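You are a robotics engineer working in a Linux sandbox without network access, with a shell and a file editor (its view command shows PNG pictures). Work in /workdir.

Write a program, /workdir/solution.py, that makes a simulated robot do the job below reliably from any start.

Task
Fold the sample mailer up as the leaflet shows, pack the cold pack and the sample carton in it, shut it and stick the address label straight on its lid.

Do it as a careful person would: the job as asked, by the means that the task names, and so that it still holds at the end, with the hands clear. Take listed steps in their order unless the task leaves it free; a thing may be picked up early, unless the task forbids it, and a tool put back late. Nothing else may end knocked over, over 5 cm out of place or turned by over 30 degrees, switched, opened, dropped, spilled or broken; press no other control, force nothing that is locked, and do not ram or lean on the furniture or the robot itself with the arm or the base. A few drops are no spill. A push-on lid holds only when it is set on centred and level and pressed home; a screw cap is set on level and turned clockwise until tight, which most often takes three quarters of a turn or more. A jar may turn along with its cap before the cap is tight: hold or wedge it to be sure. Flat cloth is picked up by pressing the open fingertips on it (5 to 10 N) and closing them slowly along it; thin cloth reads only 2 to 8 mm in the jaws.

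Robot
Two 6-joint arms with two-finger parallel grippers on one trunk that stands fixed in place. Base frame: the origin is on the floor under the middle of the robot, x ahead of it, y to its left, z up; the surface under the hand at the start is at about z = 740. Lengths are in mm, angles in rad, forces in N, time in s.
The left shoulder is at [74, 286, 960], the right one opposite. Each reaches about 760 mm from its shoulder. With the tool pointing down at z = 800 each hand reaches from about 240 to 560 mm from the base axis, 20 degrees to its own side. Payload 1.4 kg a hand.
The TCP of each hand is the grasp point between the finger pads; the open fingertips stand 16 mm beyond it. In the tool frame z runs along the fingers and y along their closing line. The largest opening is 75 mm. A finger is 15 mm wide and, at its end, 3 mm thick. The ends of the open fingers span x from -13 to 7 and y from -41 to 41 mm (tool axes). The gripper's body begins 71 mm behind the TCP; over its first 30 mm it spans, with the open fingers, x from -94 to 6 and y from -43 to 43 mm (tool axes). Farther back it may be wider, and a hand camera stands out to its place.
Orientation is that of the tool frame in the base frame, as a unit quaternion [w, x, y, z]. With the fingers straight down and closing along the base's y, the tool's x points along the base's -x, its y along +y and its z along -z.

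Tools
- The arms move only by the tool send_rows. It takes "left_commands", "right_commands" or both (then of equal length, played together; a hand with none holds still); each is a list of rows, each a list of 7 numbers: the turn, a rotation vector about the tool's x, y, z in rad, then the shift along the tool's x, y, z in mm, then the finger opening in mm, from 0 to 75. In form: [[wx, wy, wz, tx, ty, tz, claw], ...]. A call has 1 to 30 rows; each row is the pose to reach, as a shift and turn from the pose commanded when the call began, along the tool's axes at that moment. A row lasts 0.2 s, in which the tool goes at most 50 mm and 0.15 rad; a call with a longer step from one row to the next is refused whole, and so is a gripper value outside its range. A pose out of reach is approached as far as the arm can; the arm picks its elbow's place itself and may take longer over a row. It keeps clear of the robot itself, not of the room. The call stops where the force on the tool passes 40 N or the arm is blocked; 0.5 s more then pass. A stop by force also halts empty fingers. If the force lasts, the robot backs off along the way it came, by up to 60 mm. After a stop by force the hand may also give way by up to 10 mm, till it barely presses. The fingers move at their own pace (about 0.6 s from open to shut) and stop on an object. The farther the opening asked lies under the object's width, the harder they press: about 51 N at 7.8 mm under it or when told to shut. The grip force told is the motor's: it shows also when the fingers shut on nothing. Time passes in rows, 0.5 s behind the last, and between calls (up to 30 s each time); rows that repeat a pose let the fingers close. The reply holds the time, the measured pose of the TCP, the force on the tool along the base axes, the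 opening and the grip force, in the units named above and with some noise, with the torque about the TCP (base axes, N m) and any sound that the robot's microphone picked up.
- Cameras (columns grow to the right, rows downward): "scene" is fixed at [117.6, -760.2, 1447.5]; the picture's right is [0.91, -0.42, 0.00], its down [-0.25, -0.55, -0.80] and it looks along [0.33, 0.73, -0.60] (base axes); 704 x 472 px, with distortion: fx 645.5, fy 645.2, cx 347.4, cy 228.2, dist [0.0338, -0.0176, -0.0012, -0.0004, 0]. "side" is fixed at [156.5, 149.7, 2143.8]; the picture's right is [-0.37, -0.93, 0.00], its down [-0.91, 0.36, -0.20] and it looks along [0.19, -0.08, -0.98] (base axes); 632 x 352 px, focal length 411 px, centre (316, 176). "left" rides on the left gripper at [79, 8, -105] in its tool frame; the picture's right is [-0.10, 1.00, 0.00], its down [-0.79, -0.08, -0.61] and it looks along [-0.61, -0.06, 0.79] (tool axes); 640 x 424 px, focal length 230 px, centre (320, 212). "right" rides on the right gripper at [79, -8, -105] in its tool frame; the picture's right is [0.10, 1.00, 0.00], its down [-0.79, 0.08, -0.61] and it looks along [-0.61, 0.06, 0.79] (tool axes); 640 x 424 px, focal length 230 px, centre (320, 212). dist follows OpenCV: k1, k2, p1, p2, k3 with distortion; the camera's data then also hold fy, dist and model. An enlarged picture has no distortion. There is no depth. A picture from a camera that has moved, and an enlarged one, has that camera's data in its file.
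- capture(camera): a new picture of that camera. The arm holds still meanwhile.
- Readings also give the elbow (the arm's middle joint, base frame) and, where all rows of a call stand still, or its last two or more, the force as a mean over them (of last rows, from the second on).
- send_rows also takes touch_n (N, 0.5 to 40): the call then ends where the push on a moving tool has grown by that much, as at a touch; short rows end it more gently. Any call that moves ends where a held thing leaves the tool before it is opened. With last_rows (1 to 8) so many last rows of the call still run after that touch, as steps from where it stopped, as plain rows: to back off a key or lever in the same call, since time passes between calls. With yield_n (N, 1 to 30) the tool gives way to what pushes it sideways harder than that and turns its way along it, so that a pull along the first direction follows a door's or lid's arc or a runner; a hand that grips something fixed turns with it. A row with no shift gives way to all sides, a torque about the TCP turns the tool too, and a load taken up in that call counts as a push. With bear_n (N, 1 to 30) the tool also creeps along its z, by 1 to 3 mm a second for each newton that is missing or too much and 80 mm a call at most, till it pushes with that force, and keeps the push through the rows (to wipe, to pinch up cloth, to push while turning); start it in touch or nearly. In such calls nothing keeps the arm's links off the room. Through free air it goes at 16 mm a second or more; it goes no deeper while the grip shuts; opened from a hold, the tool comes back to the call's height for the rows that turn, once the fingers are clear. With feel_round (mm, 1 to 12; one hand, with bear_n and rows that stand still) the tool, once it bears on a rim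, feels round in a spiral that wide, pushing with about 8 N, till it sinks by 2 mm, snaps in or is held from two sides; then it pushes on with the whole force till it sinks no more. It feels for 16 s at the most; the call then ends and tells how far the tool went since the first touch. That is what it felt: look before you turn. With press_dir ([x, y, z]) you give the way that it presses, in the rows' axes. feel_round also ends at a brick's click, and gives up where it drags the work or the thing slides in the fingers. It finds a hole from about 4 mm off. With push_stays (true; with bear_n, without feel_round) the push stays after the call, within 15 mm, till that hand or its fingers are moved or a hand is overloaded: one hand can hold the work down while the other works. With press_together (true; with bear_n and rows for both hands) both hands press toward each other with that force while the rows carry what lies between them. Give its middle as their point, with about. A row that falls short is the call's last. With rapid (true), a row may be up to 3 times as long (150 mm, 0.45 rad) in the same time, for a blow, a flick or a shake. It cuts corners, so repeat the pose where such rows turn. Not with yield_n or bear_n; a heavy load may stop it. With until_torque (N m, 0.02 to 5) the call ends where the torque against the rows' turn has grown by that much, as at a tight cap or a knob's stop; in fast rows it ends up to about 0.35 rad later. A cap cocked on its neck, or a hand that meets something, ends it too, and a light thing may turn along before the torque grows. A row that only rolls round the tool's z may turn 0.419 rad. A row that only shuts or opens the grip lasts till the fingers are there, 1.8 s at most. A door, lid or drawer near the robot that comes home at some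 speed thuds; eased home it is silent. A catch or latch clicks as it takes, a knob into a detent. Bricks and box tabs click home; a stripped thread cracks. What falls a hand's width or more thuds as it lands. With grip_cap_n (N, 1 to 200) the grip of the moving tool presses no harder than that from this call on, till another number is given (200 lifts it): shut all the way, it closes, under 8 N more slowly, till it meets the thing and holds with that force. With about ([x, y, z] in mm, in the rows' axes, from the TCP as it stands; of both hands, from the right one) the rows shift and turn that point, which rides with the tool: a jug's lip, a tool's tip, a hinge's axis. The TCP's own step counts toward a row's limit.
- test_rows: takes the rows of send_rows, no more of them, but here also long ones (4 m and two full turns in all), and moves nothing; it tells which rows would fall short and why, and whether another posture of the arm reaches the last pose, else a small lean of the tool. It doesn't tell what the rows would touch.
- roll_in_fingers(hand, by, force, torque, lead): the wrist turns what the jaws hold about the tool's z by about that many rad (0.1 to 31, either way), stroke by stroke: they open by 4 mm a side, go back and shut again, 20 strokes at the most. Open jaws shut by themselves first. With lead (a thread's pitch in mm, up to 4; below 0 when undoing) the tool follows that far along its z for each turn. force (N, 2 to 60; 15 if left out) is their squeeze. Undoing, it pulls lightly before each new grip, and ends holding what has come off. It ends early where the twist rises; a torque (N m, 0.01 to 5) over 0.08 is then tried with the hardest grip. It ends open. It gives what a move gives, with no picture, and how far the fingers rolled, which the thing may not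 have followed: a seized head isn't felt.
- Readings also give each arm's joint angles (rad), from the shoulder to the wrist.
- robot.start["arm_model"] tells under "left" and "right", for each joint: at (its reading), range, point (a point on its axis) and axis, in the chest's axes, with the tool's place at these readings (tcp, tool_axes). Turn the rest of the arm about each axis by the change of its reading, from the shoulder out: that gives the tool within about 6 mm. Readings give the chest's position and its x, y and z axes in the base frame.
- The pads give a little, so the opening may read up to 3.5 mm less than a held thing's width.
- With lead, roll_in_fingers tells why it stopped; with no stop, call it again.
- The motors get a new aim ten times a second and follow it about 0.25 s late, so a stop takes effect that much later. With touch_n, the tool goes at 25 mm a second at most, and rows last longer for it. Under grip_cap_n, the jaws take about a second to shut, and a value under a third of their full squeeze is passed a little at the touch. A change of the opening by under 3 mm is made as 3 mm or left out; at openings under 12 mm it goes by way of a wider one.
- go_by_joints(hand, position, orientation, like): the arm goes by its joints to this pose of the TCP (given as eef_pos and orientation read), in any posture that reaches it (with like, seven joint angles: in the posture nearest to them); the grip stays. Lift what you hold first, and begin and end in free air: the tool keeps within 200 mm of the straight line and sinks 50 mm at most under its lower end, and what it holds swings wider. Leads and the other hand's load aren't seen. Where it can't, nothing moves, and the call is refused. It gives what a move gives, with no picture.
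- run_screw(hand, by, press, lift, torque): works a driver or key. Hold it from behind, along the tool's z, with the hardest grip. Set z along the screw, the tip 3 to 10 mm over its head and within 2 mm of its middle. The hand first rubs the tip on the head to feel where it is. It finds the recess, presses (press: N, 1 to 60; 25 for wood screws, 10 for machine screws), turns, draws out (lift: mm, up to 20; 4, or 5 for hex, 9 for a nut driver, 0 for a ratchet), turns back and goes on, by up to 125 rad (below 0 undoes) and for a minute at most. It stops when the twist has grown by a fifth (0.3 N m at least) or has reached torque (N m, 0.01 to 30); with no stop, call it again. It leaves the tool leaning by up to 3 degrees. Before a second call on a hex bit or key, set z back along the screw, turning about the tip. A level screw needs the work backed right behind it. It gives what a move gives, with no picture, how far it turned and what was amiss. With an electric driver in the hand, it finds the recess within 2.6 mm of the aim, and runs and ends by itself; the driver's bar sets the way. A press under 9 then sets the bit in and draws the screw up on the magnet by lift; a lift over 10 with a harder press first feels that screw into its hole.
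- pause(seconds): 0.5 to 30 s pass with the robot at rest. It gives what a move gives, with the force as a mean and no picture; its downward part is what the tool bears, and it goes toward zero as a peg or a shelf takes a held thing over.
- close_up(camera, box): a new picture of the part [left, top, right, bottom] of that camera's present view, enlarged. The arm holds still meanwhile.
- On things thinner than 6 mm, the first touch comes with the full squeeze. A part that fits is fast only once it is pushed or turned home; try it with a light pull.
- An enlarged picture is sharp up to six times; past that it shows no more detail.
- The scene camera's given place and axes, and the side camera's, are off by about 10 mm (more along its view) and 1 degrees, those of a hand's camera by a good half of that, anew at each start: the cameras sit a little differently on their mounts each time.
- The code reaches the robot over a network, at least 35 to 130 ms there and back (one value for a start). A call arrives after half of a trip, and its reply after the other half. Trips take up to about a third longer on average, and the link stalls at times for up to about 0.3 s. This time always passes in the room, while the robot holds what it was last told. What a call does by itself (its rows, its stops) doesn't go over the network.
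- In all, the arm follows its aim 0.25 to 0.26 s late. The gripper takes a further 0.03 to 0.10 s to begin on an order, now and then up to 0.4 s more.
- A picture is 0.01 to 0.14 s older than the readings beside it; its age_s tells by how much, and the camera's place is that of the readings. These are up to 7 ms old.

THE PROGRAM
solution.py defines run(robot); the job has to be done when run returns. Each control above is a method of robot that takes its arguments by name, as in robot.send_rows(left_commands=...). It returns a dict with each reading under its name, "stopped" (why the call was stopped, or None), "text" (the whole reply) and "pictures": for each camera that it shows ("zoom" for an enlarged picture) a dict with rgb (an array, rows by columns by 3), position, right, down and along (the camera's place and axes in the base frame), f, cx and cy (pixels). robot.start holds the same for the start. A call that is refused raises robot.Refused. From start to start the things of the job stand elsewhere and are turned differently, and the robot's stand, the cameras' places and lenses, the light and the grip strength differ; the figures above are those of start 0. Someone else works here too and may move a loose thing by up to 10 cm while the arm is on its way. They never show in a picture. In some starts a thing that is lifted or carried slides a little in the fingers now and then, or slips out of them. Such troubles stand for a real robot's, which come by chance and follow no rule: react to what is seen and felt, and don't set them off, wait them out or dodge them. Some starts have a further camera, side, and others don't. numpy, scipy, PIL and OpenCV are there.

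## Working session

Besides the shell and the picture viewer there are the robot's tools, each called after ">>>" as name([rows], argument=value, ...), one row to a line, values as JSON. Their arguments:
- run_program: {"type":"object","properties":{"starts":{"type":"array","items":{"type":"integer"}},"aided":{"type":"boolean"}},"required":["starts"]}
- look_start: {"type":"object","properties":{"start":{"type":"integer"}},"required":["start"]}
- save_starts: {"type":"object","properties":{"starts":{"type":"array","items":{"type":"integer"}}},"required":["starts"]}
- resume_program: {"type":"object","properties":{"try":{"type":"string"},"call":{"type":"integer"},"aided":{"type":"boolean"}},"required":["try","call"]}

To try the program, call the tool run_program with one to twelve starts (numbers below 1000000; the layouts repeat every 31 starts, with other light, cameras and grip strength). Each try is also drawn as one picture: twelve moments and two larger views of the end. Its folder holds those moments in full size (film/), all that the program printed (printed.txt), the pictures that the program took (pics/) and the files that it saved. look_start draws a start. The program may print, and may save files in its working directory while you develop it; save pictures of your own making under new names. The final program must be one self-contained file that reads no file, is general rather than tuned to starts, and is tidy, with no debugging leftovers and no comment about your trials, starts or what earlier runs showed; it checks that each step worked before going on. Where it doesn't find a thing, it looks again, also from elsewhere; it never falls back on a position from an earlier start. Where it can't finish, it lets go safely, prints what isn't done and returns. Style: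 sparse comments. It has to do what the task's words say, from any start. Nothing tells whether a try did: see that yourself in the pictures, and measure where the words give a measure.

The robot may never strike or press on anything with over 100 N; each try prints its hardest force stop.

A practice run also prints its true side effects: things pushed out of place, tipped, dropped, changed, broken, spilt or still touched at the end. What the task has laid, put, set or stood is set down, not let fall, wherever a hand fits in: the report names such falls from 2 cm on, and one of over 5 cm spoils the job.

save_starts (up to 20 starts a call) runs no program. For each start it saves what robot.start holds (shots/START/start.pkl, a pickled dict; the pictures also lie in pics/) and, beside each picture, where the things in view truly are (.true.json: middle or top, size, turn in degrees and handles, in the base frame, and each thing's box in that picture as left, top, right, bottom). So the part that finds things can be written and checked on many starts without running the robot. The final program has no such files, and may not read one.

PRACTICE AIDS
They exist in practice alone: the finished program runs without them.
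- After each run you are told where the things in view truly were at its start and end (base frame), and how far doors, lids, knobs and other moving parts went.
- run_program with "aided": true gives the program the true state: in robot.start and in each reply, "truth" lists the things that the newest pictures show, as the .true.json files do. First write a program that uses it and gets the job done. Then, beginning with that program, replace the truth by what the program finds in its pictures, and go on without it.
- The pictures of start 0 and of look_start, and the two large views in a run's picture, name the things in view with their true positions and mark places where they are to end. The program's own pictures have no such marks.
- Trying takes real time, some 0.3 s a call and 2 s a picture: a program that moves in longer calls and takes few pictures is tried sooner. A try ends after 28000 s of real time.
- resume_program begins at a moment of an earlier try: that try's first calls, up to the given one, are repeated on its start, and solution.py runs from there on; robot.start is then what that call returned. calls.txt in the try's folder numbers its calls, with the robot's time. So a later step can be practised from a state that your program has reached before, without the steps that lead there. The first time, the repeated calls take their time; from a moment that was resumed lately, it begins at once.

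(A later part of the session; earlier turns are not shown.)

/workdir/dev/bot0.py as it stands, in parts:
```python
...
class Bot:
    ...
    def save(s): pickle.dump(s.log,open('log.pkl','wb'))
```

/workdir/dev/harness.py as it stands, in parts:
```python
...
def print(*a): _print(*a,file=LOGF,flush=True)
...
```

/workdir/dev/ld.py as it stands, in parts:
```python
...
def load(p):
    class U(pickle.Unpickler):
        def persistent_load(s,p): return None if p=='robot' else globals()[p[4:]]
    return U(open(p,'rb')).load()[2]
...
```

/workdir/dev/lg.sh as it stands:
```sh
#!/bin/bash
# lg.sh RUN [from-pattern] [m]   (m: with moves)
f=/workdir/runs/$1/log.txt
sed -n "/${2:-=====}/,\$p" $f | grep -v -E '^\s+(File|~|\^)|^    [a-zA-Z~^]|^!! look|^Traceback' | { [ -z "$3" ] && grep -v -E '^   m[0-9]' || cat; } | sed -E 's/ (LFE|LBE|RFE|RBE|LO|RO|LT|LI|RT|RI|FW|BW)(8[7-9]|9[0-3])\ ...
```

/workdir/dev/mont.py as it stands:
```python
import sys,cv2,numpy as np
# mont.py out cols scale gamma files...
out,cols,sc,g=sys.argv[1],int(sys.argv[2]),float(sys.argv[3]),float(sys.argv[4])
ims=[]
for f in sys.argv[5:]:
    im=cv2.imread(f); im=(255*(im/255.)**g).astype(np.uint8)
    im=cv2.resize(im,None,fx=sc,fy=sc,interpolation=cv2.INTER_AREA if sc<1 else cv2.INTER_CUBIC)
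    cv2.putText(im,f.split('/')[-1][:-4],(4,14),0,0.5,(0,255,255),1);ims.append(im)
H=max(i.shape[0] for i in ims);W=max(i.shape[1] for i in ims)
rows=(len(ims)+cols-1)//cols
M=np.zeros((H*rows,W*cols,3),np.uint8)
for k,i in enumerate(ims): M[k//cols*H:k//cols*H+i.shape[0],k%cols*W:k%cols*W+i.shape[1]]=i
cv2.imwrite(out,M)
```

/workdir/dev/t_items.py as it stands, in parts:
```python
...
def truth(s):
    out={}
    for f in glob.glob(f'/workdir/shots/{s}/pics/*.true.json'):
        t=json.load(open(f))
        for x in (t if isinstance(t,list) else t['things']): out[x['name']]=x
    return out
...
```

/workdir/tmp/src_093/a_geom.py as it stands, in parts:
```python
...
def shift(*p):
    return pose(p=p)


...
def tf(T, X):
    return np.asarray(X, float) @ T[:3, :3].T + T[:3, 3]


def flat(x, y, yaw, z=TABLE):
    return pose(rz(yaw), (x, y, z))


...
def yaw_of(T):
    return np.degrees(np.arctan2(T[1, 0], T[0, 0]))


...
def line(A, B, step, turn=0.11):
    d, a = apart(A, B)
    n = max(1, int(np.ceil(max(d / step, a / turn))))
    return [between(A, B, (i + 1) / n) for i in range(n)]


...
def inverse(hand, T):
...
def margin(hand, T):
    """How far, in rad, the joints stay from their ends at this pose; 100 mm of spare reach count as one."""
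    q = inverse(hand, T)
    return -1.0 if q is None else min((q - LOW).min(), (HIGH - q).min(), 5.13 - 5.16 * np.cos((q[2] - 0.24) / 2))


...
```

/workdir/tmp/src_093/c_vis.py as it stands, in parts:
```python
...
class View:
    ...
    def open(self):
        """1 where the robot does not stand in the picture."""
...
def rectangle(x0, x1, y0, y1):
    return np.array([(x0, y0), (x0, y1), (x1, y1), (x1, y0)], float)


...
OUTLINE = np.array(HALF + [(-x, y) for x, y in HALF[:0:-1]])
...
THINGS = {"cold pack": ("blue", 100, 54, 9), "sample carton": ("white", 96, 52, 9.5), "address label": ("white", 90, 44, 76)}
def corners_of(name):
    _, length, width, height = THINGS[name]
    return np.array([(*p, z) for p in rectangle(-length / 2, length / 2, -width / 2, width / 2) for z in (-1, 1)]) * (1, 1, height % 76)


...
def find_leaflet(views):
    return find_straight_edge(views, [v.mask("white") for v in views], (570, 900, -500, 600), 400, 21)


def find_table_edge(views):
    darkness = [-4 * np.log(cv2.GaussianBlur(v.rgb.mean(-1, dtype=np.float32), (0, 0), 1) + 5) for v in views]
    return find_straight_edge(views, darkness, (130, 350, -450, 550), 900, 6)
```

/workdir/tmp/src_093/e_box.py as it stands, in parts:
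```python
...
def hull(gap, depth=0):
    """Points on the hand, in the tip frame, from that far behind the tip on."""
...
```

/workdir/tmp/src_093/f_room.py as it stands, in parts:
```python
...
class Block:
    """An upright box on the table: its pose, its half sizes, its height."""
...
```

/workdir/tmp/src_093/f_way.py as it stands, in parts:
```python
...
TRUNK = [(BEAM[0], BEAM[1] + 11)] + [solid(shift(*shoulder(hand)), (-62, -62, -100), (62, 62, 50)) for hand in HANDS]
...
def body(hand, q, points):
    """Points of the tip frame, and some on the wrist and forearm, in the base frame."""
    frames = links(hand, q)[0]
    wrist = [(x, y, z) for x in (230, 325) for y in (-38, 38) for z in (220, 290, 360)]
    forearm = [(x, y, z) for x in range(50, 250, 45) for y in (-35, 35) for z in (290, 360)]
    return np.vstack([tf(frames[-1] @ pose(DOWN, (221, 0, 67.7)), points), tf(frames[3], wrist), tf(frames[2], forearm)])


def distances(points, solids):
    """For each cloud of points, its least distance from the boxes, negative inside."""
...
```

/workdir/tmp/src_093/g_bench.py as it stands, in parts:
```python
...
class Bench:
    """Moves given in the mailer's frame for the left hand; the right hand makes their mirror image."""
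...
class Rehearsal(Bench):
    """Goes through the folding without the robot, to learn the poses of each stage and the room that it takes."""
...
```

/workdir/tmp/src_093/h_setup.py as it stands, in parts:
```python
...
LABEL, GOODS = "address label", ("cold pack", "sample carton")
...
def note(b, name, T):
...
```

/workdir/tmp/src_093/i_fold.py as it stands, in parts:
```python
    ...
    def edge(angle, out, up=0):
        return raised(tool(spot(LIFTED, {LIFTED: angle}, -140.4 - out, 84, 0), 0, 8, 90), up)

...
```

```bash
cd /workdir; dev/lg.sh 093_start9 '===== 3' m | sed -E 's/ dq.*//' | cut -c1-200 | head -60; ls runs/093_start9/*.jpg; grep -E "leaflet|label" runs/093_start9/log.txt | head; echo; dev/lg.sh 093_start15 '> raise_back' m | sed -E 's/ dq.*//' | cut -c1-200 | head -40; ls runs/093_start15/*.jpg; grep -E "leaflet|label" runs/093_start15/log.txt | head
```

```text
===== 3 raising the front and back walls
 m160 raise_walls r [-40 80 48] lag [1 6 5] F [0 0 0] g0
 look 164 lies_still share 0.82 moved (-1.2 1.4 0.0) err (-1.0 1.2 -0.2) | | off FW+6
 m165 raise_walls r [-40 80 15] lag [2 7 5] F [0 0 0] g0
 m166 raise_walls r [-40 80 3] lag [3 9 7] F [0 0 -18] g0
 m167 lookout l [-101 -7 215] lag [1 -2 -1] F [0 0 0] g60
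 look 171 raise_walls share 0.74 moved (0.3 0.4 0.0) err (0.4 0.1 -0.2) |
 m172 lift_ear l [-156 84 50] lag [3 0 3] F [0 0 0] g0
 m173 lift_ear l [-156 84 -1] lag [1 1 1] F [0 0 -2] g0
 m175 lift_ear l [-163 84 51] lag [1 0 1] F [0 0 0] g0
> take_ear 175
 m176 lift_ear l [-156 84 50] lag [0 -7 -4] F [0 0 0] g0
 m177 lift_ear l [-156 84 -1] lag [3 1 1] F [0 0 -2] g0
 m179 lift_ear l [-163 84 51] lag [0 1 4] F [0 0 0] g0
 m180 lookout l [-101 -7 215] lag [1 -1 -1] F [0 0 0] g60
 look 184 take_ear share 0.76 moved (-0.1 0.2 -0.0) err (0.3 0.4 -0.2) | LBE5
 m185 take_ear l [-153 92 44] lag [0 1 4] F [0 0 0] g34
 m186 take_ear l [-91 92 19] lag [7 0 3] F [0 0 0] g34
 m187 take_ear l [-97 92 9] lag [3 -1 -2] F [0 0 0] g2
 m188 take_ear r [-40 79 33] lag [-4 -2 -4] F [0 0 0] g0
 m189 shove r [-500 -155 200] lag [0 1 -1] F [0 0 0] g0
 m190 shove l [-87 103 16] lag [1 1 1] F [0 0 0] g2
 m190 settle 0 [0.9 -0.7 0.9] [0.9 -0.7 0.9]
 m191 shove l [-100 94 11] lag [0 -2 0] F [0 0 0] g2
 m192 lookout r [-101 -7 215] lag [1 0 -1] F [0 0 0] g60
 look 196 shove share 0.90 moved (1.8 2.4 -0.7) err (1.1 0.5 -0.3) | LBE31
 m197 move_on l [-103 90 11] lag [-1 -3 -1] F [0 0 0] g2
> crease_front 197
 m198 crease_front r [-20 -88 48] lag [5 3 1] F [0 0 0] g0
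 m199 crease_front r [-20 -88 15] lag [6 4 3] F [0 0 0] g0
 m200 crease_front r [-20 -88 3] lag [4 4 3] F [0 0 -12] g0
 m201 crease_front l [-97 67 83] lag [5 -1 5] F [0 0 1] g2
 m202 crease_front l [-97 9 135] lag [4 0 1] F [1 -1 1] g2
 m203 crease_front l [-97 -36 150] lag [3 -1 0] F [1 -2 1] g2
 m204 crease_front l [-97 55 100] lag [0 -5 1] F [0 0 0] g2
 m205 crease_front r [-48 -104 84] lag [-2 1 1] F [0 0 0] g0
 m206 crease_front l [-97 92 9] lag [-5 -4 -10] F [0 0 0] g2
 m207 lookout r [-101 -7 215] lag [-2 -2 -2] F [0 0 0] g60
 look 211 crease_front share 0.36 moved (6.9 1.5 -1.8) err (4.1 0.8 0.1) | BW3 LID7 LBE45 LO10 LT4 LI2 | off LBE-13 LID-7
 look 215 crease_front share 0.34 moved (6.2 2.3 -1.5) err (3.3 1.6 0.4) | BW3 LID7 LBE45 LO10 LT4 LI2 | off LBE-13 LID-7
 m216 lookout r [-53 -71 215] lag [0 -1 -1] F [0 0 0] g60
 look 220 crease_front share 0.35 moved (7.4 3.6 -1.1) err (3.5 2.8 0.8) | FW26 BW3 LID6 LFE4 LBE45 LO10 LT4 LI2 | off LID-5
<run_path>.Trouble: the mailer does not lie as expected

 snap end 221 (3.5 1.1 -1.7) FW26 BW3 LID6 LFE4 LBE45 LO10 LT4 LI2
ENDED in 3 raising the front and back walls: Trouble('the mailer does not lie as expected')
runs/093_start9/s221_end.jpg
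  sight 45 find address label (571 -142 50.8) true (574 -138 -129.5) z816 tilt 0
leaflet (714 228 -6.0) edge (218 158 0.0)

> raise_back 197
 m198 raise_back l [-175 122 30] lag [1 1 4] F [0 0 0] g0
 m199 raise_back l [-115 122 4] lag [-1 4 3] F [0 0 0] g0
 m200 raise_back l [-64 122 7] lag [8 -7 0] F [2 0 1] g0
 m201 raise_back l [-66 120 24] lag [3 -2 6] F [0 -1 2] g0
 m202 raise_back l [-66 106 45] lag [4 -4 11] F [0 -3 2] g0
!! stop in raise_back<raise_walls stopped in row 7 (right hand): the force on the tool passed its limit at 40 N (the readings are from after the
 m204 raise_back l [-75 84 49] lag [0 0 0] F [1 -6 1] g0
 m205 raise_back l [-66 54 62] lag [2 7 9] F [1 -6 -2] g0
 m206 raise_back l [-66 43 59] lag [3 1 6] F [1 -5 -2] g0
 m207 raise_back l [-66 43 59] lag [3 2 6] F [1 -5 -2] g0
 m208 release_back l [-206 125 100] lag [-2 -4 1] F [0 0 0] g0
 m209 release_back r [-60 -22 77] lag [-3 0 1] F [0 0 0] g0
 m211 lookout l [-101 -7 215] lag [0 -3 -2] F [0 0 0] g60
 m213 lookout r [-101 -7 215] lag [-2 -2 -1] F [0 0 0] g60
 look 217 release_back share 0.92 moved (2.1 -8.1 0.2) err (-0.6 -0.4 -0.2) | LBE20
> crease_back 217
> take_front_left 217
 m218 take_front r [-469 -98 200] lag [0 1 0] F [0 0 0] g60
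 [219] take_front ["left hand out of reach, approached as far as the arm can: row 12 (row 12: the arm would meet the robot's body; short by 15.0 mm and 0.035 rad)"] 
 m219 take_front l [-87 -116 82] lag [0 0 0] F [0 0 0] g38
 [221] take_front ["left hand out of reach, approached as far as the arm can: row 1 (row 1: the arm would meet the robot's body; short by 5.0 mm and 0.035 rad)"] 
 m221 take_front l [-93 -127 73] lag [0 0 0] F [0 0 0] g38
<run_path>.Trouble: the left hand was stopped on its way

 snap end 222 (0.6 0.5 0.1) FW36 BW50 LBE20
ENDED in 3 raising the front and back walls: Trouble('the left hand was stopped on its way')
runs/093_start15/s222_end.jpg
runs/093_start15/stop204.jpg
  sight 43 find address label (415 -285 -83.7) true (418 -282 -83.9) z816 tilt 0
leaflet (662 272 -1.5) edge (182 2 0.0)
```

```bash
cd /workdir; python dev/mont.py tmp/m.png 2 1 1 runs/093_start9/s221_end.jpg runs/093_start15/stop204.jpg runs/093_start15/s222_end.jpg runs/093_start9/film/11_*.png; sed -n 200,212p runs/093_start15/calls.txt; grep -E "m20[1-5]" runs/093_start15/log.txt
```

```text
200 396.0 s send_rows
201 397.6 s send_rows
202 399.4 s send_rows
203 401.3 s send_rows
204 401.4 s capture
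205 404.0 s send_rows
206 405.1 s send_rows
207 405.9 s send_rows
208 410.9 s send_rows
209 413.4 s send_rows
210 414.3 s go_by_joints
211 418.7 s send_rows
212 419.6 s go_by_joints
   m201 raise_back l [-66 120  24] lag [ 3 -2  6] F [ 0 -1  2] g0 dq [  4 -40   0  16 -86  15] 
   m202 raise_back l [-66 106  45] lag [ 4 -4 11] F [ 0 -3  2] g0 dq [  11  -46   15   20 -126   28] 
   m204 raise_back l [-75  84  49] lag [0 0 0] F [ 1 -6  1] g0 dq [0 0 0 0 0 0] 
   m205 raise_back l [-66  54  62] lag [2 7 9] F [ 1 -6 -2] g0 dq [ 28 -32  44  66  -4  -4] 
```

View /workdir/tmp/m.png

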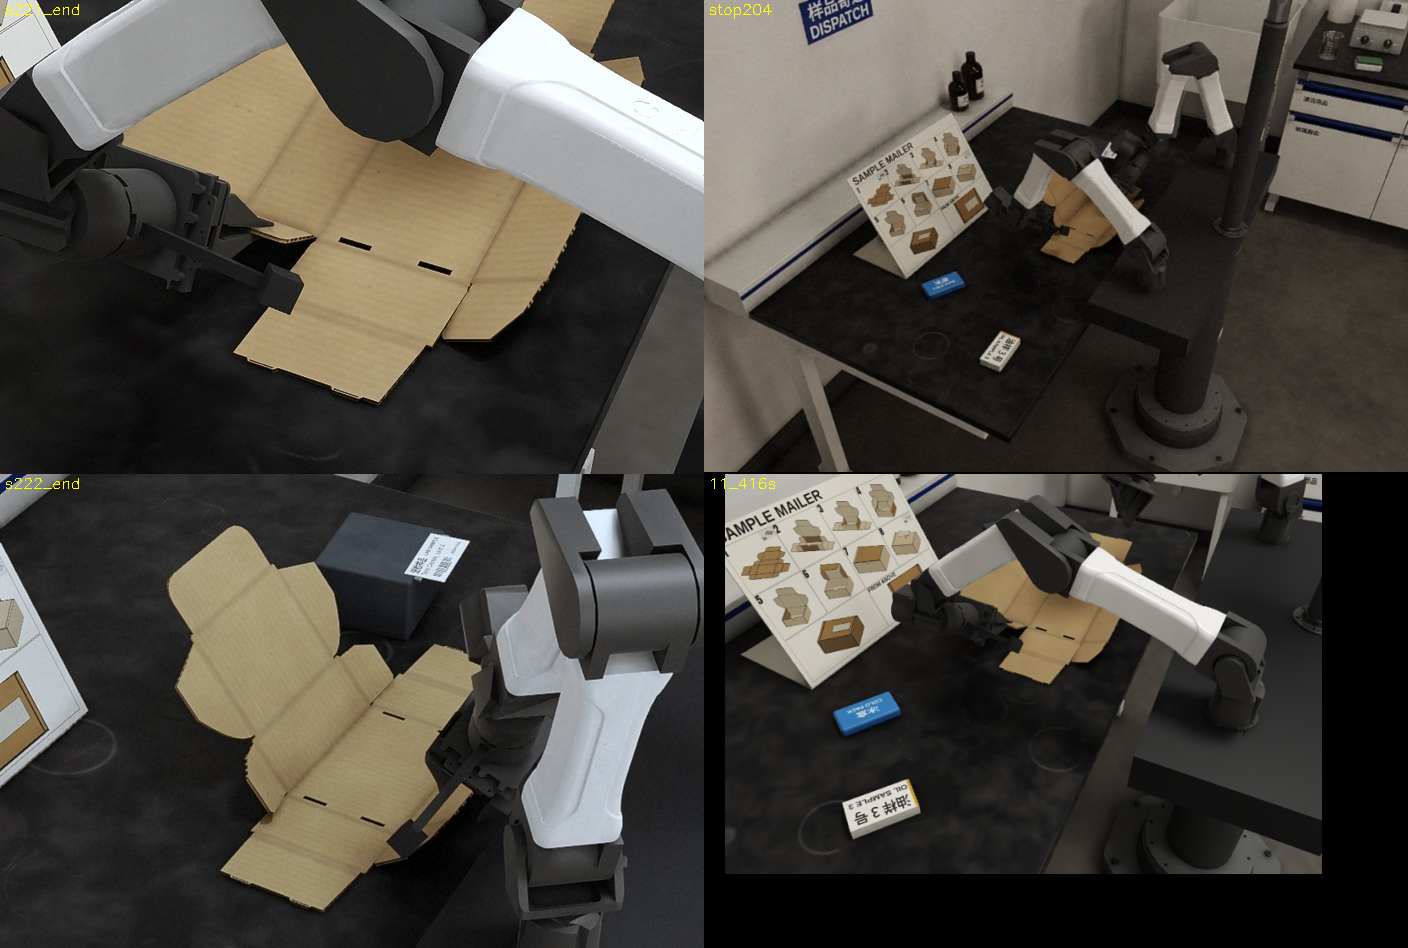

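```bash
cd /workdir; cat dev/t_choose.py; cat dev/t_pose.py; cat src/c_vis.py | sed -n 1,60p
```

```text
import sys,time;sys.path.insert(0,'/workdir/dev')
from t_items import *
import pickle
for s in map(int,sys.argv[1:]):
    st=pickle.load(open(f'/workdir/shots/{s}/start.pkl','rb'));t=truth(s);b=Bench(type('R',(),{'start':st}))
    V=list(b.rig.lenses.values());a,L=find_leaflet(V);b.room.blocks['leaflet']=Block(L@shift(150,0,0),(150,240),260);b.room.edge=find_table_edge(V)[1]
    for n in THINGS: note(b,n,flat(*t[n]['centre'][:2],t[n]['yaw']))
    m=t['sample mailer'];b.M=flat(*m['centre'][:2],m['yaw']);t0=time.time();choose_sites(b);o=f'{s:2d} %.0fs '%(time.time()-t0)
    for M,(poses,ml) in zip(b.sites,b.stages):
        mg=min(margin(h,M@T) for h,T,c in poses);P=np.vstack([body(h,inverse(h,M@T),hull(c)) for h,T,c in poses if inverse(h,M@T) is not None]+[tf(M,ml)])
        o+='|%.0f %3.0f %4.0f m%.2f b%2.0f f%2.0f l%2.0f'%(*M[:2,3],yaw_of(M),mg,*[min(99,distances(P,x)) for x in([BEAM],[b.room.blocks['feeder'].solid()]+b.room.overhang,[b.room.blocks['leaflet'].solid()])])
        W=[(distances(body(h,inverse(h,M@T),hull(c)),[b.room.blocks['feeder'].solid()]+b.room.overhang),h,T[:3,3]) for h,T,c in poses];w=min(W,key=lambda w:w[0])
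        if w[0]<16: o+=' %s%s'%(w[1][0],w[2].round().astype(int).tolist())
    for n in 2*sorted(GOODS,key=lambda g:-b.things[g][1,3]):
        if not well_placed(b,n):
            mv=free_spot(b,n);p=b.things[n][:2,3];note(b,n,mv@b.things[n]);o+=f' {n[:2]}{p.round().astype(int)}>{b.things[n][:2,3].round().astype(int)}'+('' if well_placed(b,n) else '!')
    print(o,flush=True)
import sys;sys.path.insert(0,'/workdir/dev')
from ld import *
def report(b,hand,T,claw=0,tag=''):
    P=b.place(hand,T);q=inverse(hand,P);pts=body(hand,q,hull(claw))
    print(tag,hand,P[:3,3],'q',np.round(q,2).tolist(),'margin %.2f'%margin(hand,P),'beam %.0f'%distances(pts,[BEAM]),*['%s %.0f'%(n[:7],distances(pts,[k.solid()])) for n,k in b.room.blocks.items()],'table %.0f'%(pts[pts[:,2].argsort()][40:,2].min()-TABLE))
    return q
def arms(b,L,R):
    A={h:Arm(h) for h in HANDS}
    for h,(T,c) in zip(HANDS,(L,R)): A[h].q=inverse(h,b.place(h,T));A[h].gap=c
    return [round(distances(body(h,A[h].q,hull(round(A[h].gap))),A[other(h)].solids()).item()) for h in HANDS]
if __name__=='__main__':
    for s in (27,8,0,12,20,16):
        b=load(glob.glob(f'runs/0{79 if s==16 else 83}_start{s}/ck_3.pkl')[0]);print('start',s,b.M[:2,3],yaw_of(b.M))
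        H=tool((-20,-88,CARD),30,32,-30);report(b,'right',H,tag='front hold');print(' arms',arms(b,(ear_grip(),0),(H,0)))
        report(b,'right',FLOOR_HOLD,tag='floor hold');print(' arms',arms(b,(ear_grip(),0),(FLOOR_HOLD,0)),arms(b,(ear_grip(back=44),0),(FLOOR_HOLD,0)))

# ---------------------------------------------------------------- pictures

def grey_gains(rgb):
    """Factors for a camera's colours that make the table and the robot look grey."""
    pixels = cv2.resize(rgb.astype(np.float32), (80, 50), interpolation=cv2.INTER_AREA).reshape(-1, 3) + 1
    warmth = np.log(pixels[:, 0] / pixels[:, 2])
    grey = np.percentile(warmth, 25)
    for _ in range(5):
        near = abs(warmth - grey) < 0.12
        grey = np.median(warmth[near])
    return np.median(pixels[near, 1:2] / pixels[near], 0)


class View:
    """A picture with its camera, which stands where the calibration puts it."""

    def __init__(self, picture, name, rig):
        self.name, self.size = name, picture["rgb"].shape[1::-1]
        self.rgb = np.clip(picture["rgb"] * rig.gains[name] + 0.5, 0, 255).astype(np.uint8)
        self.focal = vec(picture["f"], picture.get("fy", picture["f"]))
        self.centre = vec(picture["cx"], picture["cy"]) - 0.5
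        self.dist = picture.get("dist")
        U, _, V = np.linalg.svd(np.stack([picture[k] for k in ("right", "down", "along")], 1))
        self.told = pose(U @ V, picture["position"])
        self.robot = [BEAM] + rig.arms["left"].solids() + rig.arms["right"].solids()
        if name in HANDS:
            arm = rig.arms[name]
            self.q = inverse(name, self.told @ inv(camera_mount(name)))
            self.q = arm.q if self.q is None else self.q
            self.sense, self.gap = arm.sense.copy(), arm.gap
            self.pose = arm.true(self.q) @ arm.mount
        else:
            self.pose = rig.mounts[name] @ self.told

    def pixels(self, X):
        """Pixels of points given in the camera's frame."""
        p = X[..., :2] / np.maximum(X[..., 2:], 1e-3)
        if self.dist is not None:
            k1, k2, p1, p2, k3 = self.dist
            x, y = p[..., 0], p[..., 1]
            r = np.minimum(x * x + y * y, 1.5)
            g = 1 + r * (k1 + r * (k2 + r * k3))
            p = np.stack([x * g + 2 * p1 * x * y + p2 * (r + 2 * x * x), y * g + p1 * (r + 2 * y * y) + 2 * p2 * x * y], -1)
        return p * self.focal + self.centre

    def project(self, X):
        return self.pixels(tf(inv(self.pose), X))

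    def inside(self, uv, border=0):
        w, h = self.size
        return (uv[..., 0] > border) & (uv[..., 0] < w - 1 - border) & (uv[..., 1] > border) & (uv[..., 1] < h - 1 - border)

    def open(self):
        """1 where the robot does not stand in the picture."""
        mask = np.ones(self.rgb.shape[:2], np.float32)
        lattice = np.stack(np.meshgrid(*[np.linspace(-1, 1, 6)] * 3), -1).reshape(-1, 3)
        for F, half in self.robot:
            X = tf(inv(F @ self.pose), lattice * half)
            if (X[:, 2] > 8).any() and (abs(tf(F, self.pose[:3, 3])) > half + 8).any():
```

```bash
cd /workdir; cat dev/t_items.py | head -20; cat > dev/rooms.py <<'E'
import sys,time;sys.path.insert(0,'/workdir/dev')
from t_items import *
import pickle,os
def rooms():
    if not os.path.exists('/workdir/tmp/rooms.pkl'):
        R={}
        for s in range(31):
            st=pickle.load(open(f'/workdir/shots/{s}/start.pkl','rb'));t=truth(s);b=Bench(type('R',(),{'start':st}))
            V=list(b.rig.lenses.values())
            R[s]=dict(leaflet=find_leaflet(V)[1],edge=find_table_edge(V)[1],**{n:flat(*t[n]['centre'][:2],t[n]['yaw']) for n in list(THINGS)+['sample mailer']})
        pickle.dump(R,open('/workdir/tmp/rooms.pkl','wb'))
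    return pickle.load(open('/workdir/tmp/rooms.pkl','rb'))
def bench(s):
    r=rooms()[s];st=pickle.load(open(f'/workdir/shots/{s}/start.pkl','rb'));b=Bench(type('R',(),{'start':st}))
    b.room.blocks['leaflet']=Block(r['leaflet']@shift(150,0,0),(150,240),260);b.room.edge=r['edge']
    for n in THINGS: note(b,n,r[n])
    b.M=r['sample mailer'];return b
if __name__=='__main__':
    import PIL.Image,PIL.ImageDraw as D
    im=PIL.Image.new('RGB',(8*230,4*270),'white');d=D.Draw(im)
    for s in range(31):
        b=bench(s);ox,oy=s%8*230,s//8*270
        f=lambda P:[(ox+115-p[1]/5.6,oy+230-p[0]/4.2) for p in P]
        f=lambda P:[(ox+115-p[1]/5,oy+230-p[0]/5) for p in P]
        for n,k in b.room.blocks.items():
            d.polygon(f(tf(k.place,np.pad(rectangle(-1,1,-1,1)*k.half,((0,0),(0,1))))),outline='blue')
        d.polygon(f(tf(b.things[LABEL],corners_of(LABEL)[1::2])),outline='red')
        d.polygon(f(tf(flat(400,40,-90),np.pad(OUTLINE,((0,0),(0,1))))),outline='orange')
        d.line(f(tf(b.room.edge,[(0,-500,0),(0,500,0)])),fill='gray');d.text((ox+5,oy+5),str(s),fill='black')
        print(s,'label',b.things[LABEL][:2,3].round(),round(yaw_of(b.things[LABEL])),'leaflet',rooms()[s]['leaflet'][:2,3].round(),round(yaw_of(rooms()[s]['leaflet'])),'edge',b.room.edge[:2,3].round(),round(yaw_of(b.room.edge)))
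    im.save('/workdir/tmp/m.png')
E
python dev/rooms.py
```

```text
import sys;sys.path.insert(0,'/workdir/dev')
from opt import *
import json
def truth(s):
    out={}
    for f in glob.glob(f'/workdir/shots/{s}/pics/*.true.json'):
        t=json.load(open(f))
        for x in (t if isinstance(t,list) else t['things']): out[x['name']]=x
    return out
if __name__=='__main__':
  room=Room()
  for s in range(31):
    t=truth(s);L=f'{s:2d} M'+str(t['sample mailer']['centre'][:2])+' %4.0f'%t['sample mailer']['yaw']
    for n in('cold pack','sample carton'):
        if n not in t: L+=' | ?';continue
        c=vec(*t[n]['centre']);y=t[n]['yaw'];d=c[:2]-shoulder('left')[:2];off=wrap(y-np.degrees(np.arctan2(d[1],d[0])),180)
        best=max((min(room.ease('left',[tool((*c[:2],742+z),y+f,tl) for z in(0,90)],75),1)-abs(tl-20)/1000,tl) for f in(0,180) for tl in(20,30,40))
        L+=f" | {c[:2]} {t[n]['size']} r{np.linalg.norm(d):.0f} off{off:4.0f} {best[0]:5.2f} t{best[1]}"
    if 'address label' in t: L+=f" | {t['address label']['centre']} {t['address label']['yaw']}"
    print(L.replace('.0','').replace('. ',' ').replace('.]',']'))
0 label [ 537. -322.] -70 leaflet [738.  -8.] -13 edge [222. 110.] -2
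1 label [ 543. -312.] -119 leaflet [806. -16.] 6 edge [270. 110.] -2
2 label [ 457. -328.] -52 leaflet [758.  20.] 12 edge [262. -86.] 2
3 label [ 432. -361.] -118 leaflet [802.  -4.] -9 edge [274.  90.] -2
4 label [ 655. -391.] -56 leaflet [830. 152.] 4 edge [278.  94.] 0
5 label [ 537. -177.] -89 leaflet [754.  88.] -4 edge [230.  94.] 0
6 label [ 641. -278.] -96 leaflet [786.  60.] 12 edge [290.  58.] -4
7 label [ 425. -259.] -57 leaflet [762. 212.] -6 edge [234. 102.] -2
8 label [ 413. -388.] -55 leaflet [674. -92.] -6 edge [186.   2.] 0
9 label [ 582. -142.] -130 leaflet [750. 224.] 0 edge [258. 182.] 2
10 label [ 486. -392.] -127 leaflet [726. -60.] 13 edge [214. -14.] -2
11 label [ 531. -207.] -60 leaflet [750. 100.] 0 edge [218.  94.] 0
12 label [ 513. -202.] -122 leaflet [758. -24.] 9 edge [278.  98.] -2
13 label [ 547. -182.] -103 leaflet [802. 276.] 6 edge [322. -86.] 2
14 label [ 482. -318.] -96 leaflet [746.  76.] 0 edge [214. 178.] -2
15 label [ 417. -281.] -84 leaflet [654. 272.] -4 edge [174.   6.] 2
16 label [ 485. -301.] -54 leaflet [ 754. -260.] 13 edge [222.  94.] 0
17 label [ 546. -391.] -74 leaflet [742.  32.] 12 edge [234. 422.] 0
18 label [ 495. -149.] -103 leaflet [754. 140.] 3 edge [230. -42.] 0
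19 label [ 387. -309.] -122 leaflet [750.   4.] -12 edge [226. -58.] 2
20 label [ 302. -342.] -54 leaflet [674. -40.] 4 edge [ 174. -118.] -2
21 label [ 447. -219.] -126 leaflet [758. 208.] -3 edge [278.   2.] 0
22 label [ 528. -309.] -102 leaflet [674. 132.] 12 edge [218.  -2.] -2
23 label [ 414. -316.] -91 leaflet [ 842. -428.] -7 edge [242.  -2.] -3
24 label [ 475. -290.] -114 leaflet [710. 100.] 9 edge [246. -46.] -4
25 label [ 428. -335.] -73 leaflet [746.  92.] 12 edge [250.  94.] -3
26 label [ 448. -380.] -95 leaflet [802. -96.] -2 edge [ 326. -110.] -2
27 label [ 557. -226.] -106 leaflet [718.   4.] -3 edge [226. 126.] 0
28 label [ 406. -326.] -90 leaflet [654.  56.] 10 edge [238. -94.] 2
29 label [ 561. -289.] -113 leaflet [682. -28.] 10 edge [178. -34.] -2
30 label [ 487. -287.] -110 leaflet [714. 176.] 10 edge [226.  94.] 0
```

View /workdir/tmp/m.png

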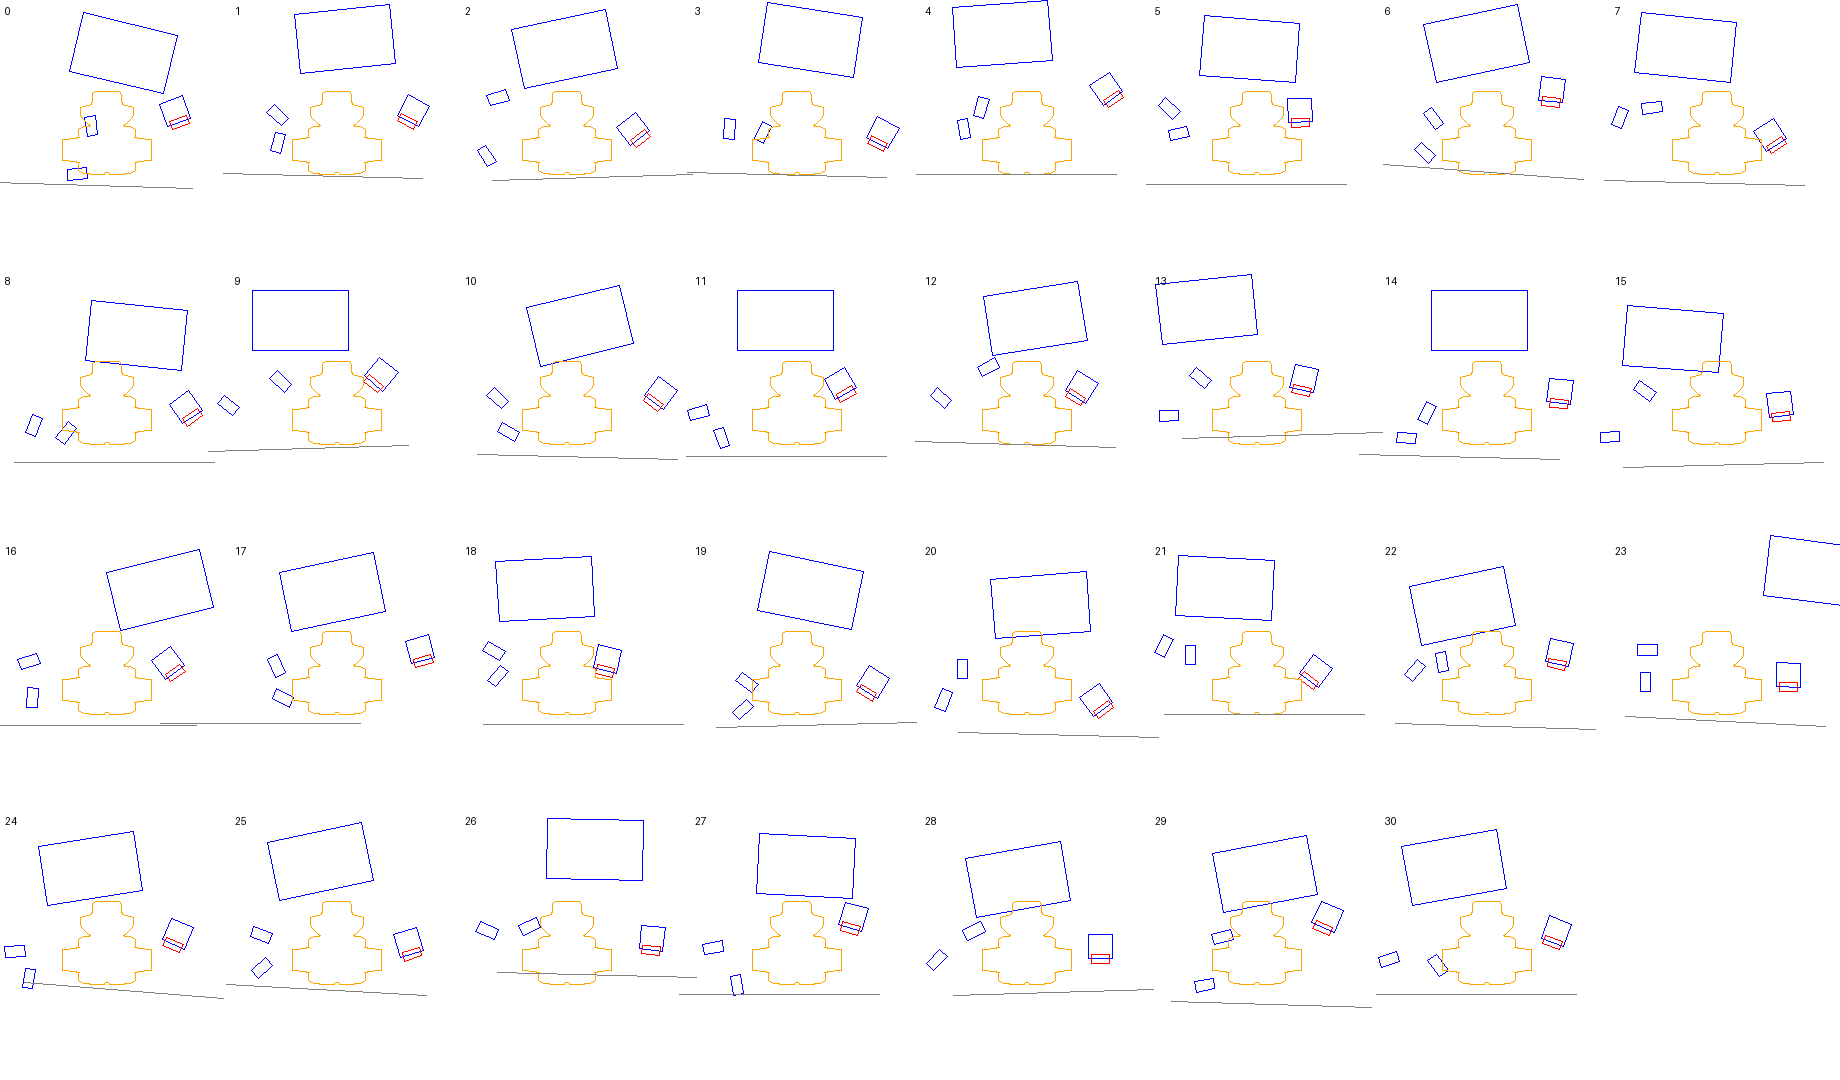

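```bash
cd /workdir; cat > dev/t_map.py <<'E'
import sys;sys.path.insert(0,'/workdir/dev')
from opt import *
def stages(): return Rehearsal([raise_walls, fold_ears, roll_sides, reach_inside, fold_flaps, shut_lid]).stages
def show(poses,yaws=(-105,-90,-75,-60),xs=range(440,329,-20),ys=range(240,-61,-30)):
    lim={}
    for yaw in yaws:
        print('yaw',yaw,' '.join('%9d'%y for y in ys))
        for x in xs:
            o='  %3d   '%x
            for y in ys:
                M=flat(x,y,yaw);m=[margin(h,M@T) for h,T,c in poses];k=int(np.argmin(m))
                if m[k]<0.0: o+='    .%-2d   '%k;lim[k]=1;continue
                d=[distances(body(h,inverse(h,M@T),hull(c)),TRUNK) for h,T,c in poses];j=int(np.argmin(d))
                if d[j]/25<(m[k]-.05)/.25: o+=' b%3.0f#%-2d  '%(d[j],j);lim[j]=1
                else: o+=' %4.2f#%-2d  '%(m[k],k);lim[k]=1
            print(o)
    for k in sorted(lim):
        h,T,c=poses[k];print(k,h,T[:3,3].round(),'z',T[:3,2].round(2).tolist(),'x',T[:3,0].round(2).tolist(),c)
if __name__=='__main__':
    S=stages()
    for k in sys.argv[1:]: print('stage',k,len(S[int(k)][0]));show(S[int(k)][0])
E
python dev/t_map.py 0 1
```

```text
stage 0 13
yaw -105       240       210       180       150       120        90        60        30         0       -30       -60
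  440       .0        .0        .2        .2        .2        .2        .2        .2        .2        .2        .2    
  420       .0        .2        .2        .2        .2        .2        .2        .2        .2        .2        .2    
  400       .0        .9        .9        .9        .9        .9        .9        .9        .2        .2        .2    
  380       .9        .9        .9        .9        .9        .9        .9        .9        .9        .9        .2    
  360       .9        .9        .9        .9        .9        .9        .9        .9        .9        .9        .9    
  340       .9        .9        .9        .9        .9        .9        .9        .9        .9        .9        .10   
yaw -90       240       210       180       150       120        90        60        30         0       -30       -60
  440       .0        .0        .0        .9        .9        .9        .9        .9        .9        .7        .2    
  420       .0        .0        .9        .9        .9        .9        .9     0.01#10   0.09#10   0.14#8    0.04#8   
  400       .0        .0        .9        .9        .9        .9     0.12#9    0.21#10   0.28#10   0.32#8    0.22#8   
  380       .0        .9        .9        .9        .9     0.10#9    0.25#9    0.38#9    0.48#10   0.51#8    0.41#8   
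  360       .0        .9        .9        .9     0.07#9    0.20#9    0.33#9    0.47#9    0.52#11   0.52#10   0.52#9   
  340       .9        .9        .9     0.03#9    0.16#9    0.28#9    0.41#9    0.52#11   0.52#11   0.52#10   0.52#9   
yaw -75       240       210       180       150       120        90        60        30         0       -30       -60
  440       .0        .0        .0        .0        .0     0.16#0    0.32#0    0.47#0    0.53#9    0.49#7    0.40#7   
  420       .0        .0        .0        .0     0.14#0    0.32#0    0.49#0    0.52#9    0.53#9    0.54#9    0.56#9   
  400       .0        .0        .0     0.10#0    0.30#0    0.48#0    0.52#10   0.52#9    0.53#9    0.54#9    0.56#9   
  380       .0        .0     0.03#0    0.24#0    0.45#0    0.52#11   0.52#10   0.52#9    0.53#9    0.54#9    0.56#9   
  360       .0        .0     0.17#0    0.39#0    0.53#11   0.52#11   0.53#11   0.52#10   0.53#9    0.54#9    0.56#9   
  340       .0     0.07#0    0.30#0    0.45#9    0.53#11   0.52#11   0.53#11   0.52#10   0.52#9    0.54#9    0.57#9   
yaw -60       240       210       180       150       120        90        60        30         0       -30       -60
  440       .0        .0        .0        .0        .0        .0     0.04#0    0.19#0    0.33#0    0.45#0    0.55#0   
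  420       .0        .0        .0        .0        .0     0.04#0    0.21#0    0.36#0    0.50#0    0.63#0    0.69#9   
  400       .0        .0        .0        .0     0.02#0    0.20#0    0.38#0    0.53#0    0.59#9    0.63#9    0.69#9   
  380       .0        .0        .0        .0     0.17#0    0.36#0    0.53#9    0.55#9    0.59#9    0.63#9    0.62#9   
  360       .0        .0        .0     0.11#0    0.32#0    b 44#9    b 44#9    b 44#9    b 44#9    b 44#9    b 44#9   
  340       .0        .0     0.03#0    0.25#0    b 24#9    b 24#9    b 24#9    b 24#9    b 24#9    b 24#9    b 24#9   
0 right [40. 80. 48.] z [-0.38, 0.34, -0.86] x [0.64, -0.57, -0.52] 0
2 left [-156.   84.   50.] z [0.14, 0.0, -0.99] x [-0.0, -1.0, -0.0] 0
7 left [-132.   84.   34.] z [0.14, 0.0, -0.99] x [-0.0, -1.0, -0.0] 0
8 left [-141.   84.   55.] z [0.14, 0.0, -0.99] x [-0.0, -1.0, -0.0] 0
9 left [-153.   92.   44.] z [0.84, -0.09, -0.53] x [-0.07, -1.0, 0.05] 34
10 left [-149.   92.   19.] z [0.84, -0.09, -0.53] x [-0.07, -1.0, 0.05] 34
11 left [-91.  92.  19.] z [0.84, -0.09, -0.53] x [-0.07, -1.0, 0.05] 34
stage 1 33
yaw -105       240       210       180       150       120        90        60        30         0       -30       -60
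  440       .0        .0        .0        .0        .0        .0        .0        .0        .0        .0        .0    
  420       .0        .0        .0        .0        .0        .0        .0        .0        .0        .0        .0    
  400       .0        .0        .0        .0        .0        .0        .0        .0        .0        .0        .0    
  380       .0        .0        .0        .0        .0        .0        .0        .0        .0        .0        .0    
  360       .0        .0        .0        .0        .0        .0        .0        .0        .0        .0        .0    
  340       .0        .0        .0        .0        .19       .19       .19       .19       .19       .30       .30   
yaw -90       240       210       180       150       120        90        60        30         0       -30       -60
  440       .0        .0        .0        .0        .0        .0        .0        .0        .0        .31    0.00#0   
  420       .0        .0        .0        .0        .0        .19       .19       .30       .31    0.14#31   0.21#0   
  400       .0        .0        .0        .19       .19       .30       .30       .31    0.16#31   0.26#10   0.30#31  
  380       .0        .0        .19       .19       .30       .30       .31    0.08#31   0.15#10   0.18#10   0.23#10  
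  360       .0        .19       .19       .30       .30       .31       .31    0.06#10   b  1#10   b  5#12   b  5#12  
  340       .19       .19       .30       .30       .31       .31       .10       .10       .10    b-13#2    b-13#2   
yaw -75       240       210       180       150       120        90        60        30         0       -30       -60
  440       .0        .19       .30       .31    0.10#31   0.12#10   0.13#10   0.15#10   0.19#10   0.25#10   0.31#10  
  420       .19       .30       .30       .31    0.06#10   0.05#10   0.05#10   b  1#10   0.12#10   0.18#10   0.25#10  
  400       .19       .30       .31       .31       .10       .10       .10    b -6#10   0.05#10   0.11#10   0.19#10  
  380       .30       .31       .31       .31       .10       .10       .10       .10       .10    0.05#10   b  5#10  
  360       .30       .31       .31       .10       .10       .10       .10       .10       .10       .10    b-15#10  
  340       .31       .31       .31       .10       .10       .10       .10       .10       .10       .10    b-34#10  
yaw -60       240       210       180       150       120        90        60        30         0       -30       -60
  440       .31       .10       .10       .10       .10       .10    0.01#10   0.07#10   0.14#10   0.12#13   0.03#13  
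  420       .31       .10       .10       .10       .10       .10       .10    0.01#10   0.09#10   b  9#10   0.04#13  
  400       .31       .10       .10       .10       .10       .10       .10       .10    b-11#10   b-11#10   b-11#10  
  380       .31       .10       .10       .10       .10       .10       .10       .10       .10    b-31#10   b-31#10  
  360       .31       .10       .10       .10       .10       .10       .10       .10       .10    b-37#9    b-37#9   
  340       .31       .10       .10       .10       .10       .10       .10       .10       .10    b-37#9    b-37#9   
0 left [-97.  92.   9.] z [0.84, -0.09, -0.53] x [-0.07, -1.0, 0.05] 0
2 right [ 20. -88.  15.] z [-0.46, 0.26, -0.85] x [0.89, 0.07, -0.46] 0
9 left [-97. -16. 145.] z [0.84, 0.47, -0.26] x [-0.07, -0.38, -0.92] 0
10 left [-97. -36. 150.] z [0.84, 0.5, -0.2] x [-0.07, -0.25, -0.96] 0
12 right [  48. -104.   84.] z [-0.46, 0.26, -0.85] x [0.89, 0.07, -0.46] 0
13 right [ 58. -25.  48.] z [-0.6, 0.22, -0.77] x [0.79, 0.24, -0.56] 0
19 left [-175.  122.   30.] z [0.89, 0.08, -0.45] x [0.09, -1.0, -0.0] 0
30 left [-186.  125.   40.] z [0.94, 0.08, -0.33] x [0.09, -1.0, -0.0] 0
31 left [-206.  125.  100.] z [0.94, 0.08, -0.33] x [0.09, -1.0, -0.0] 0
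```

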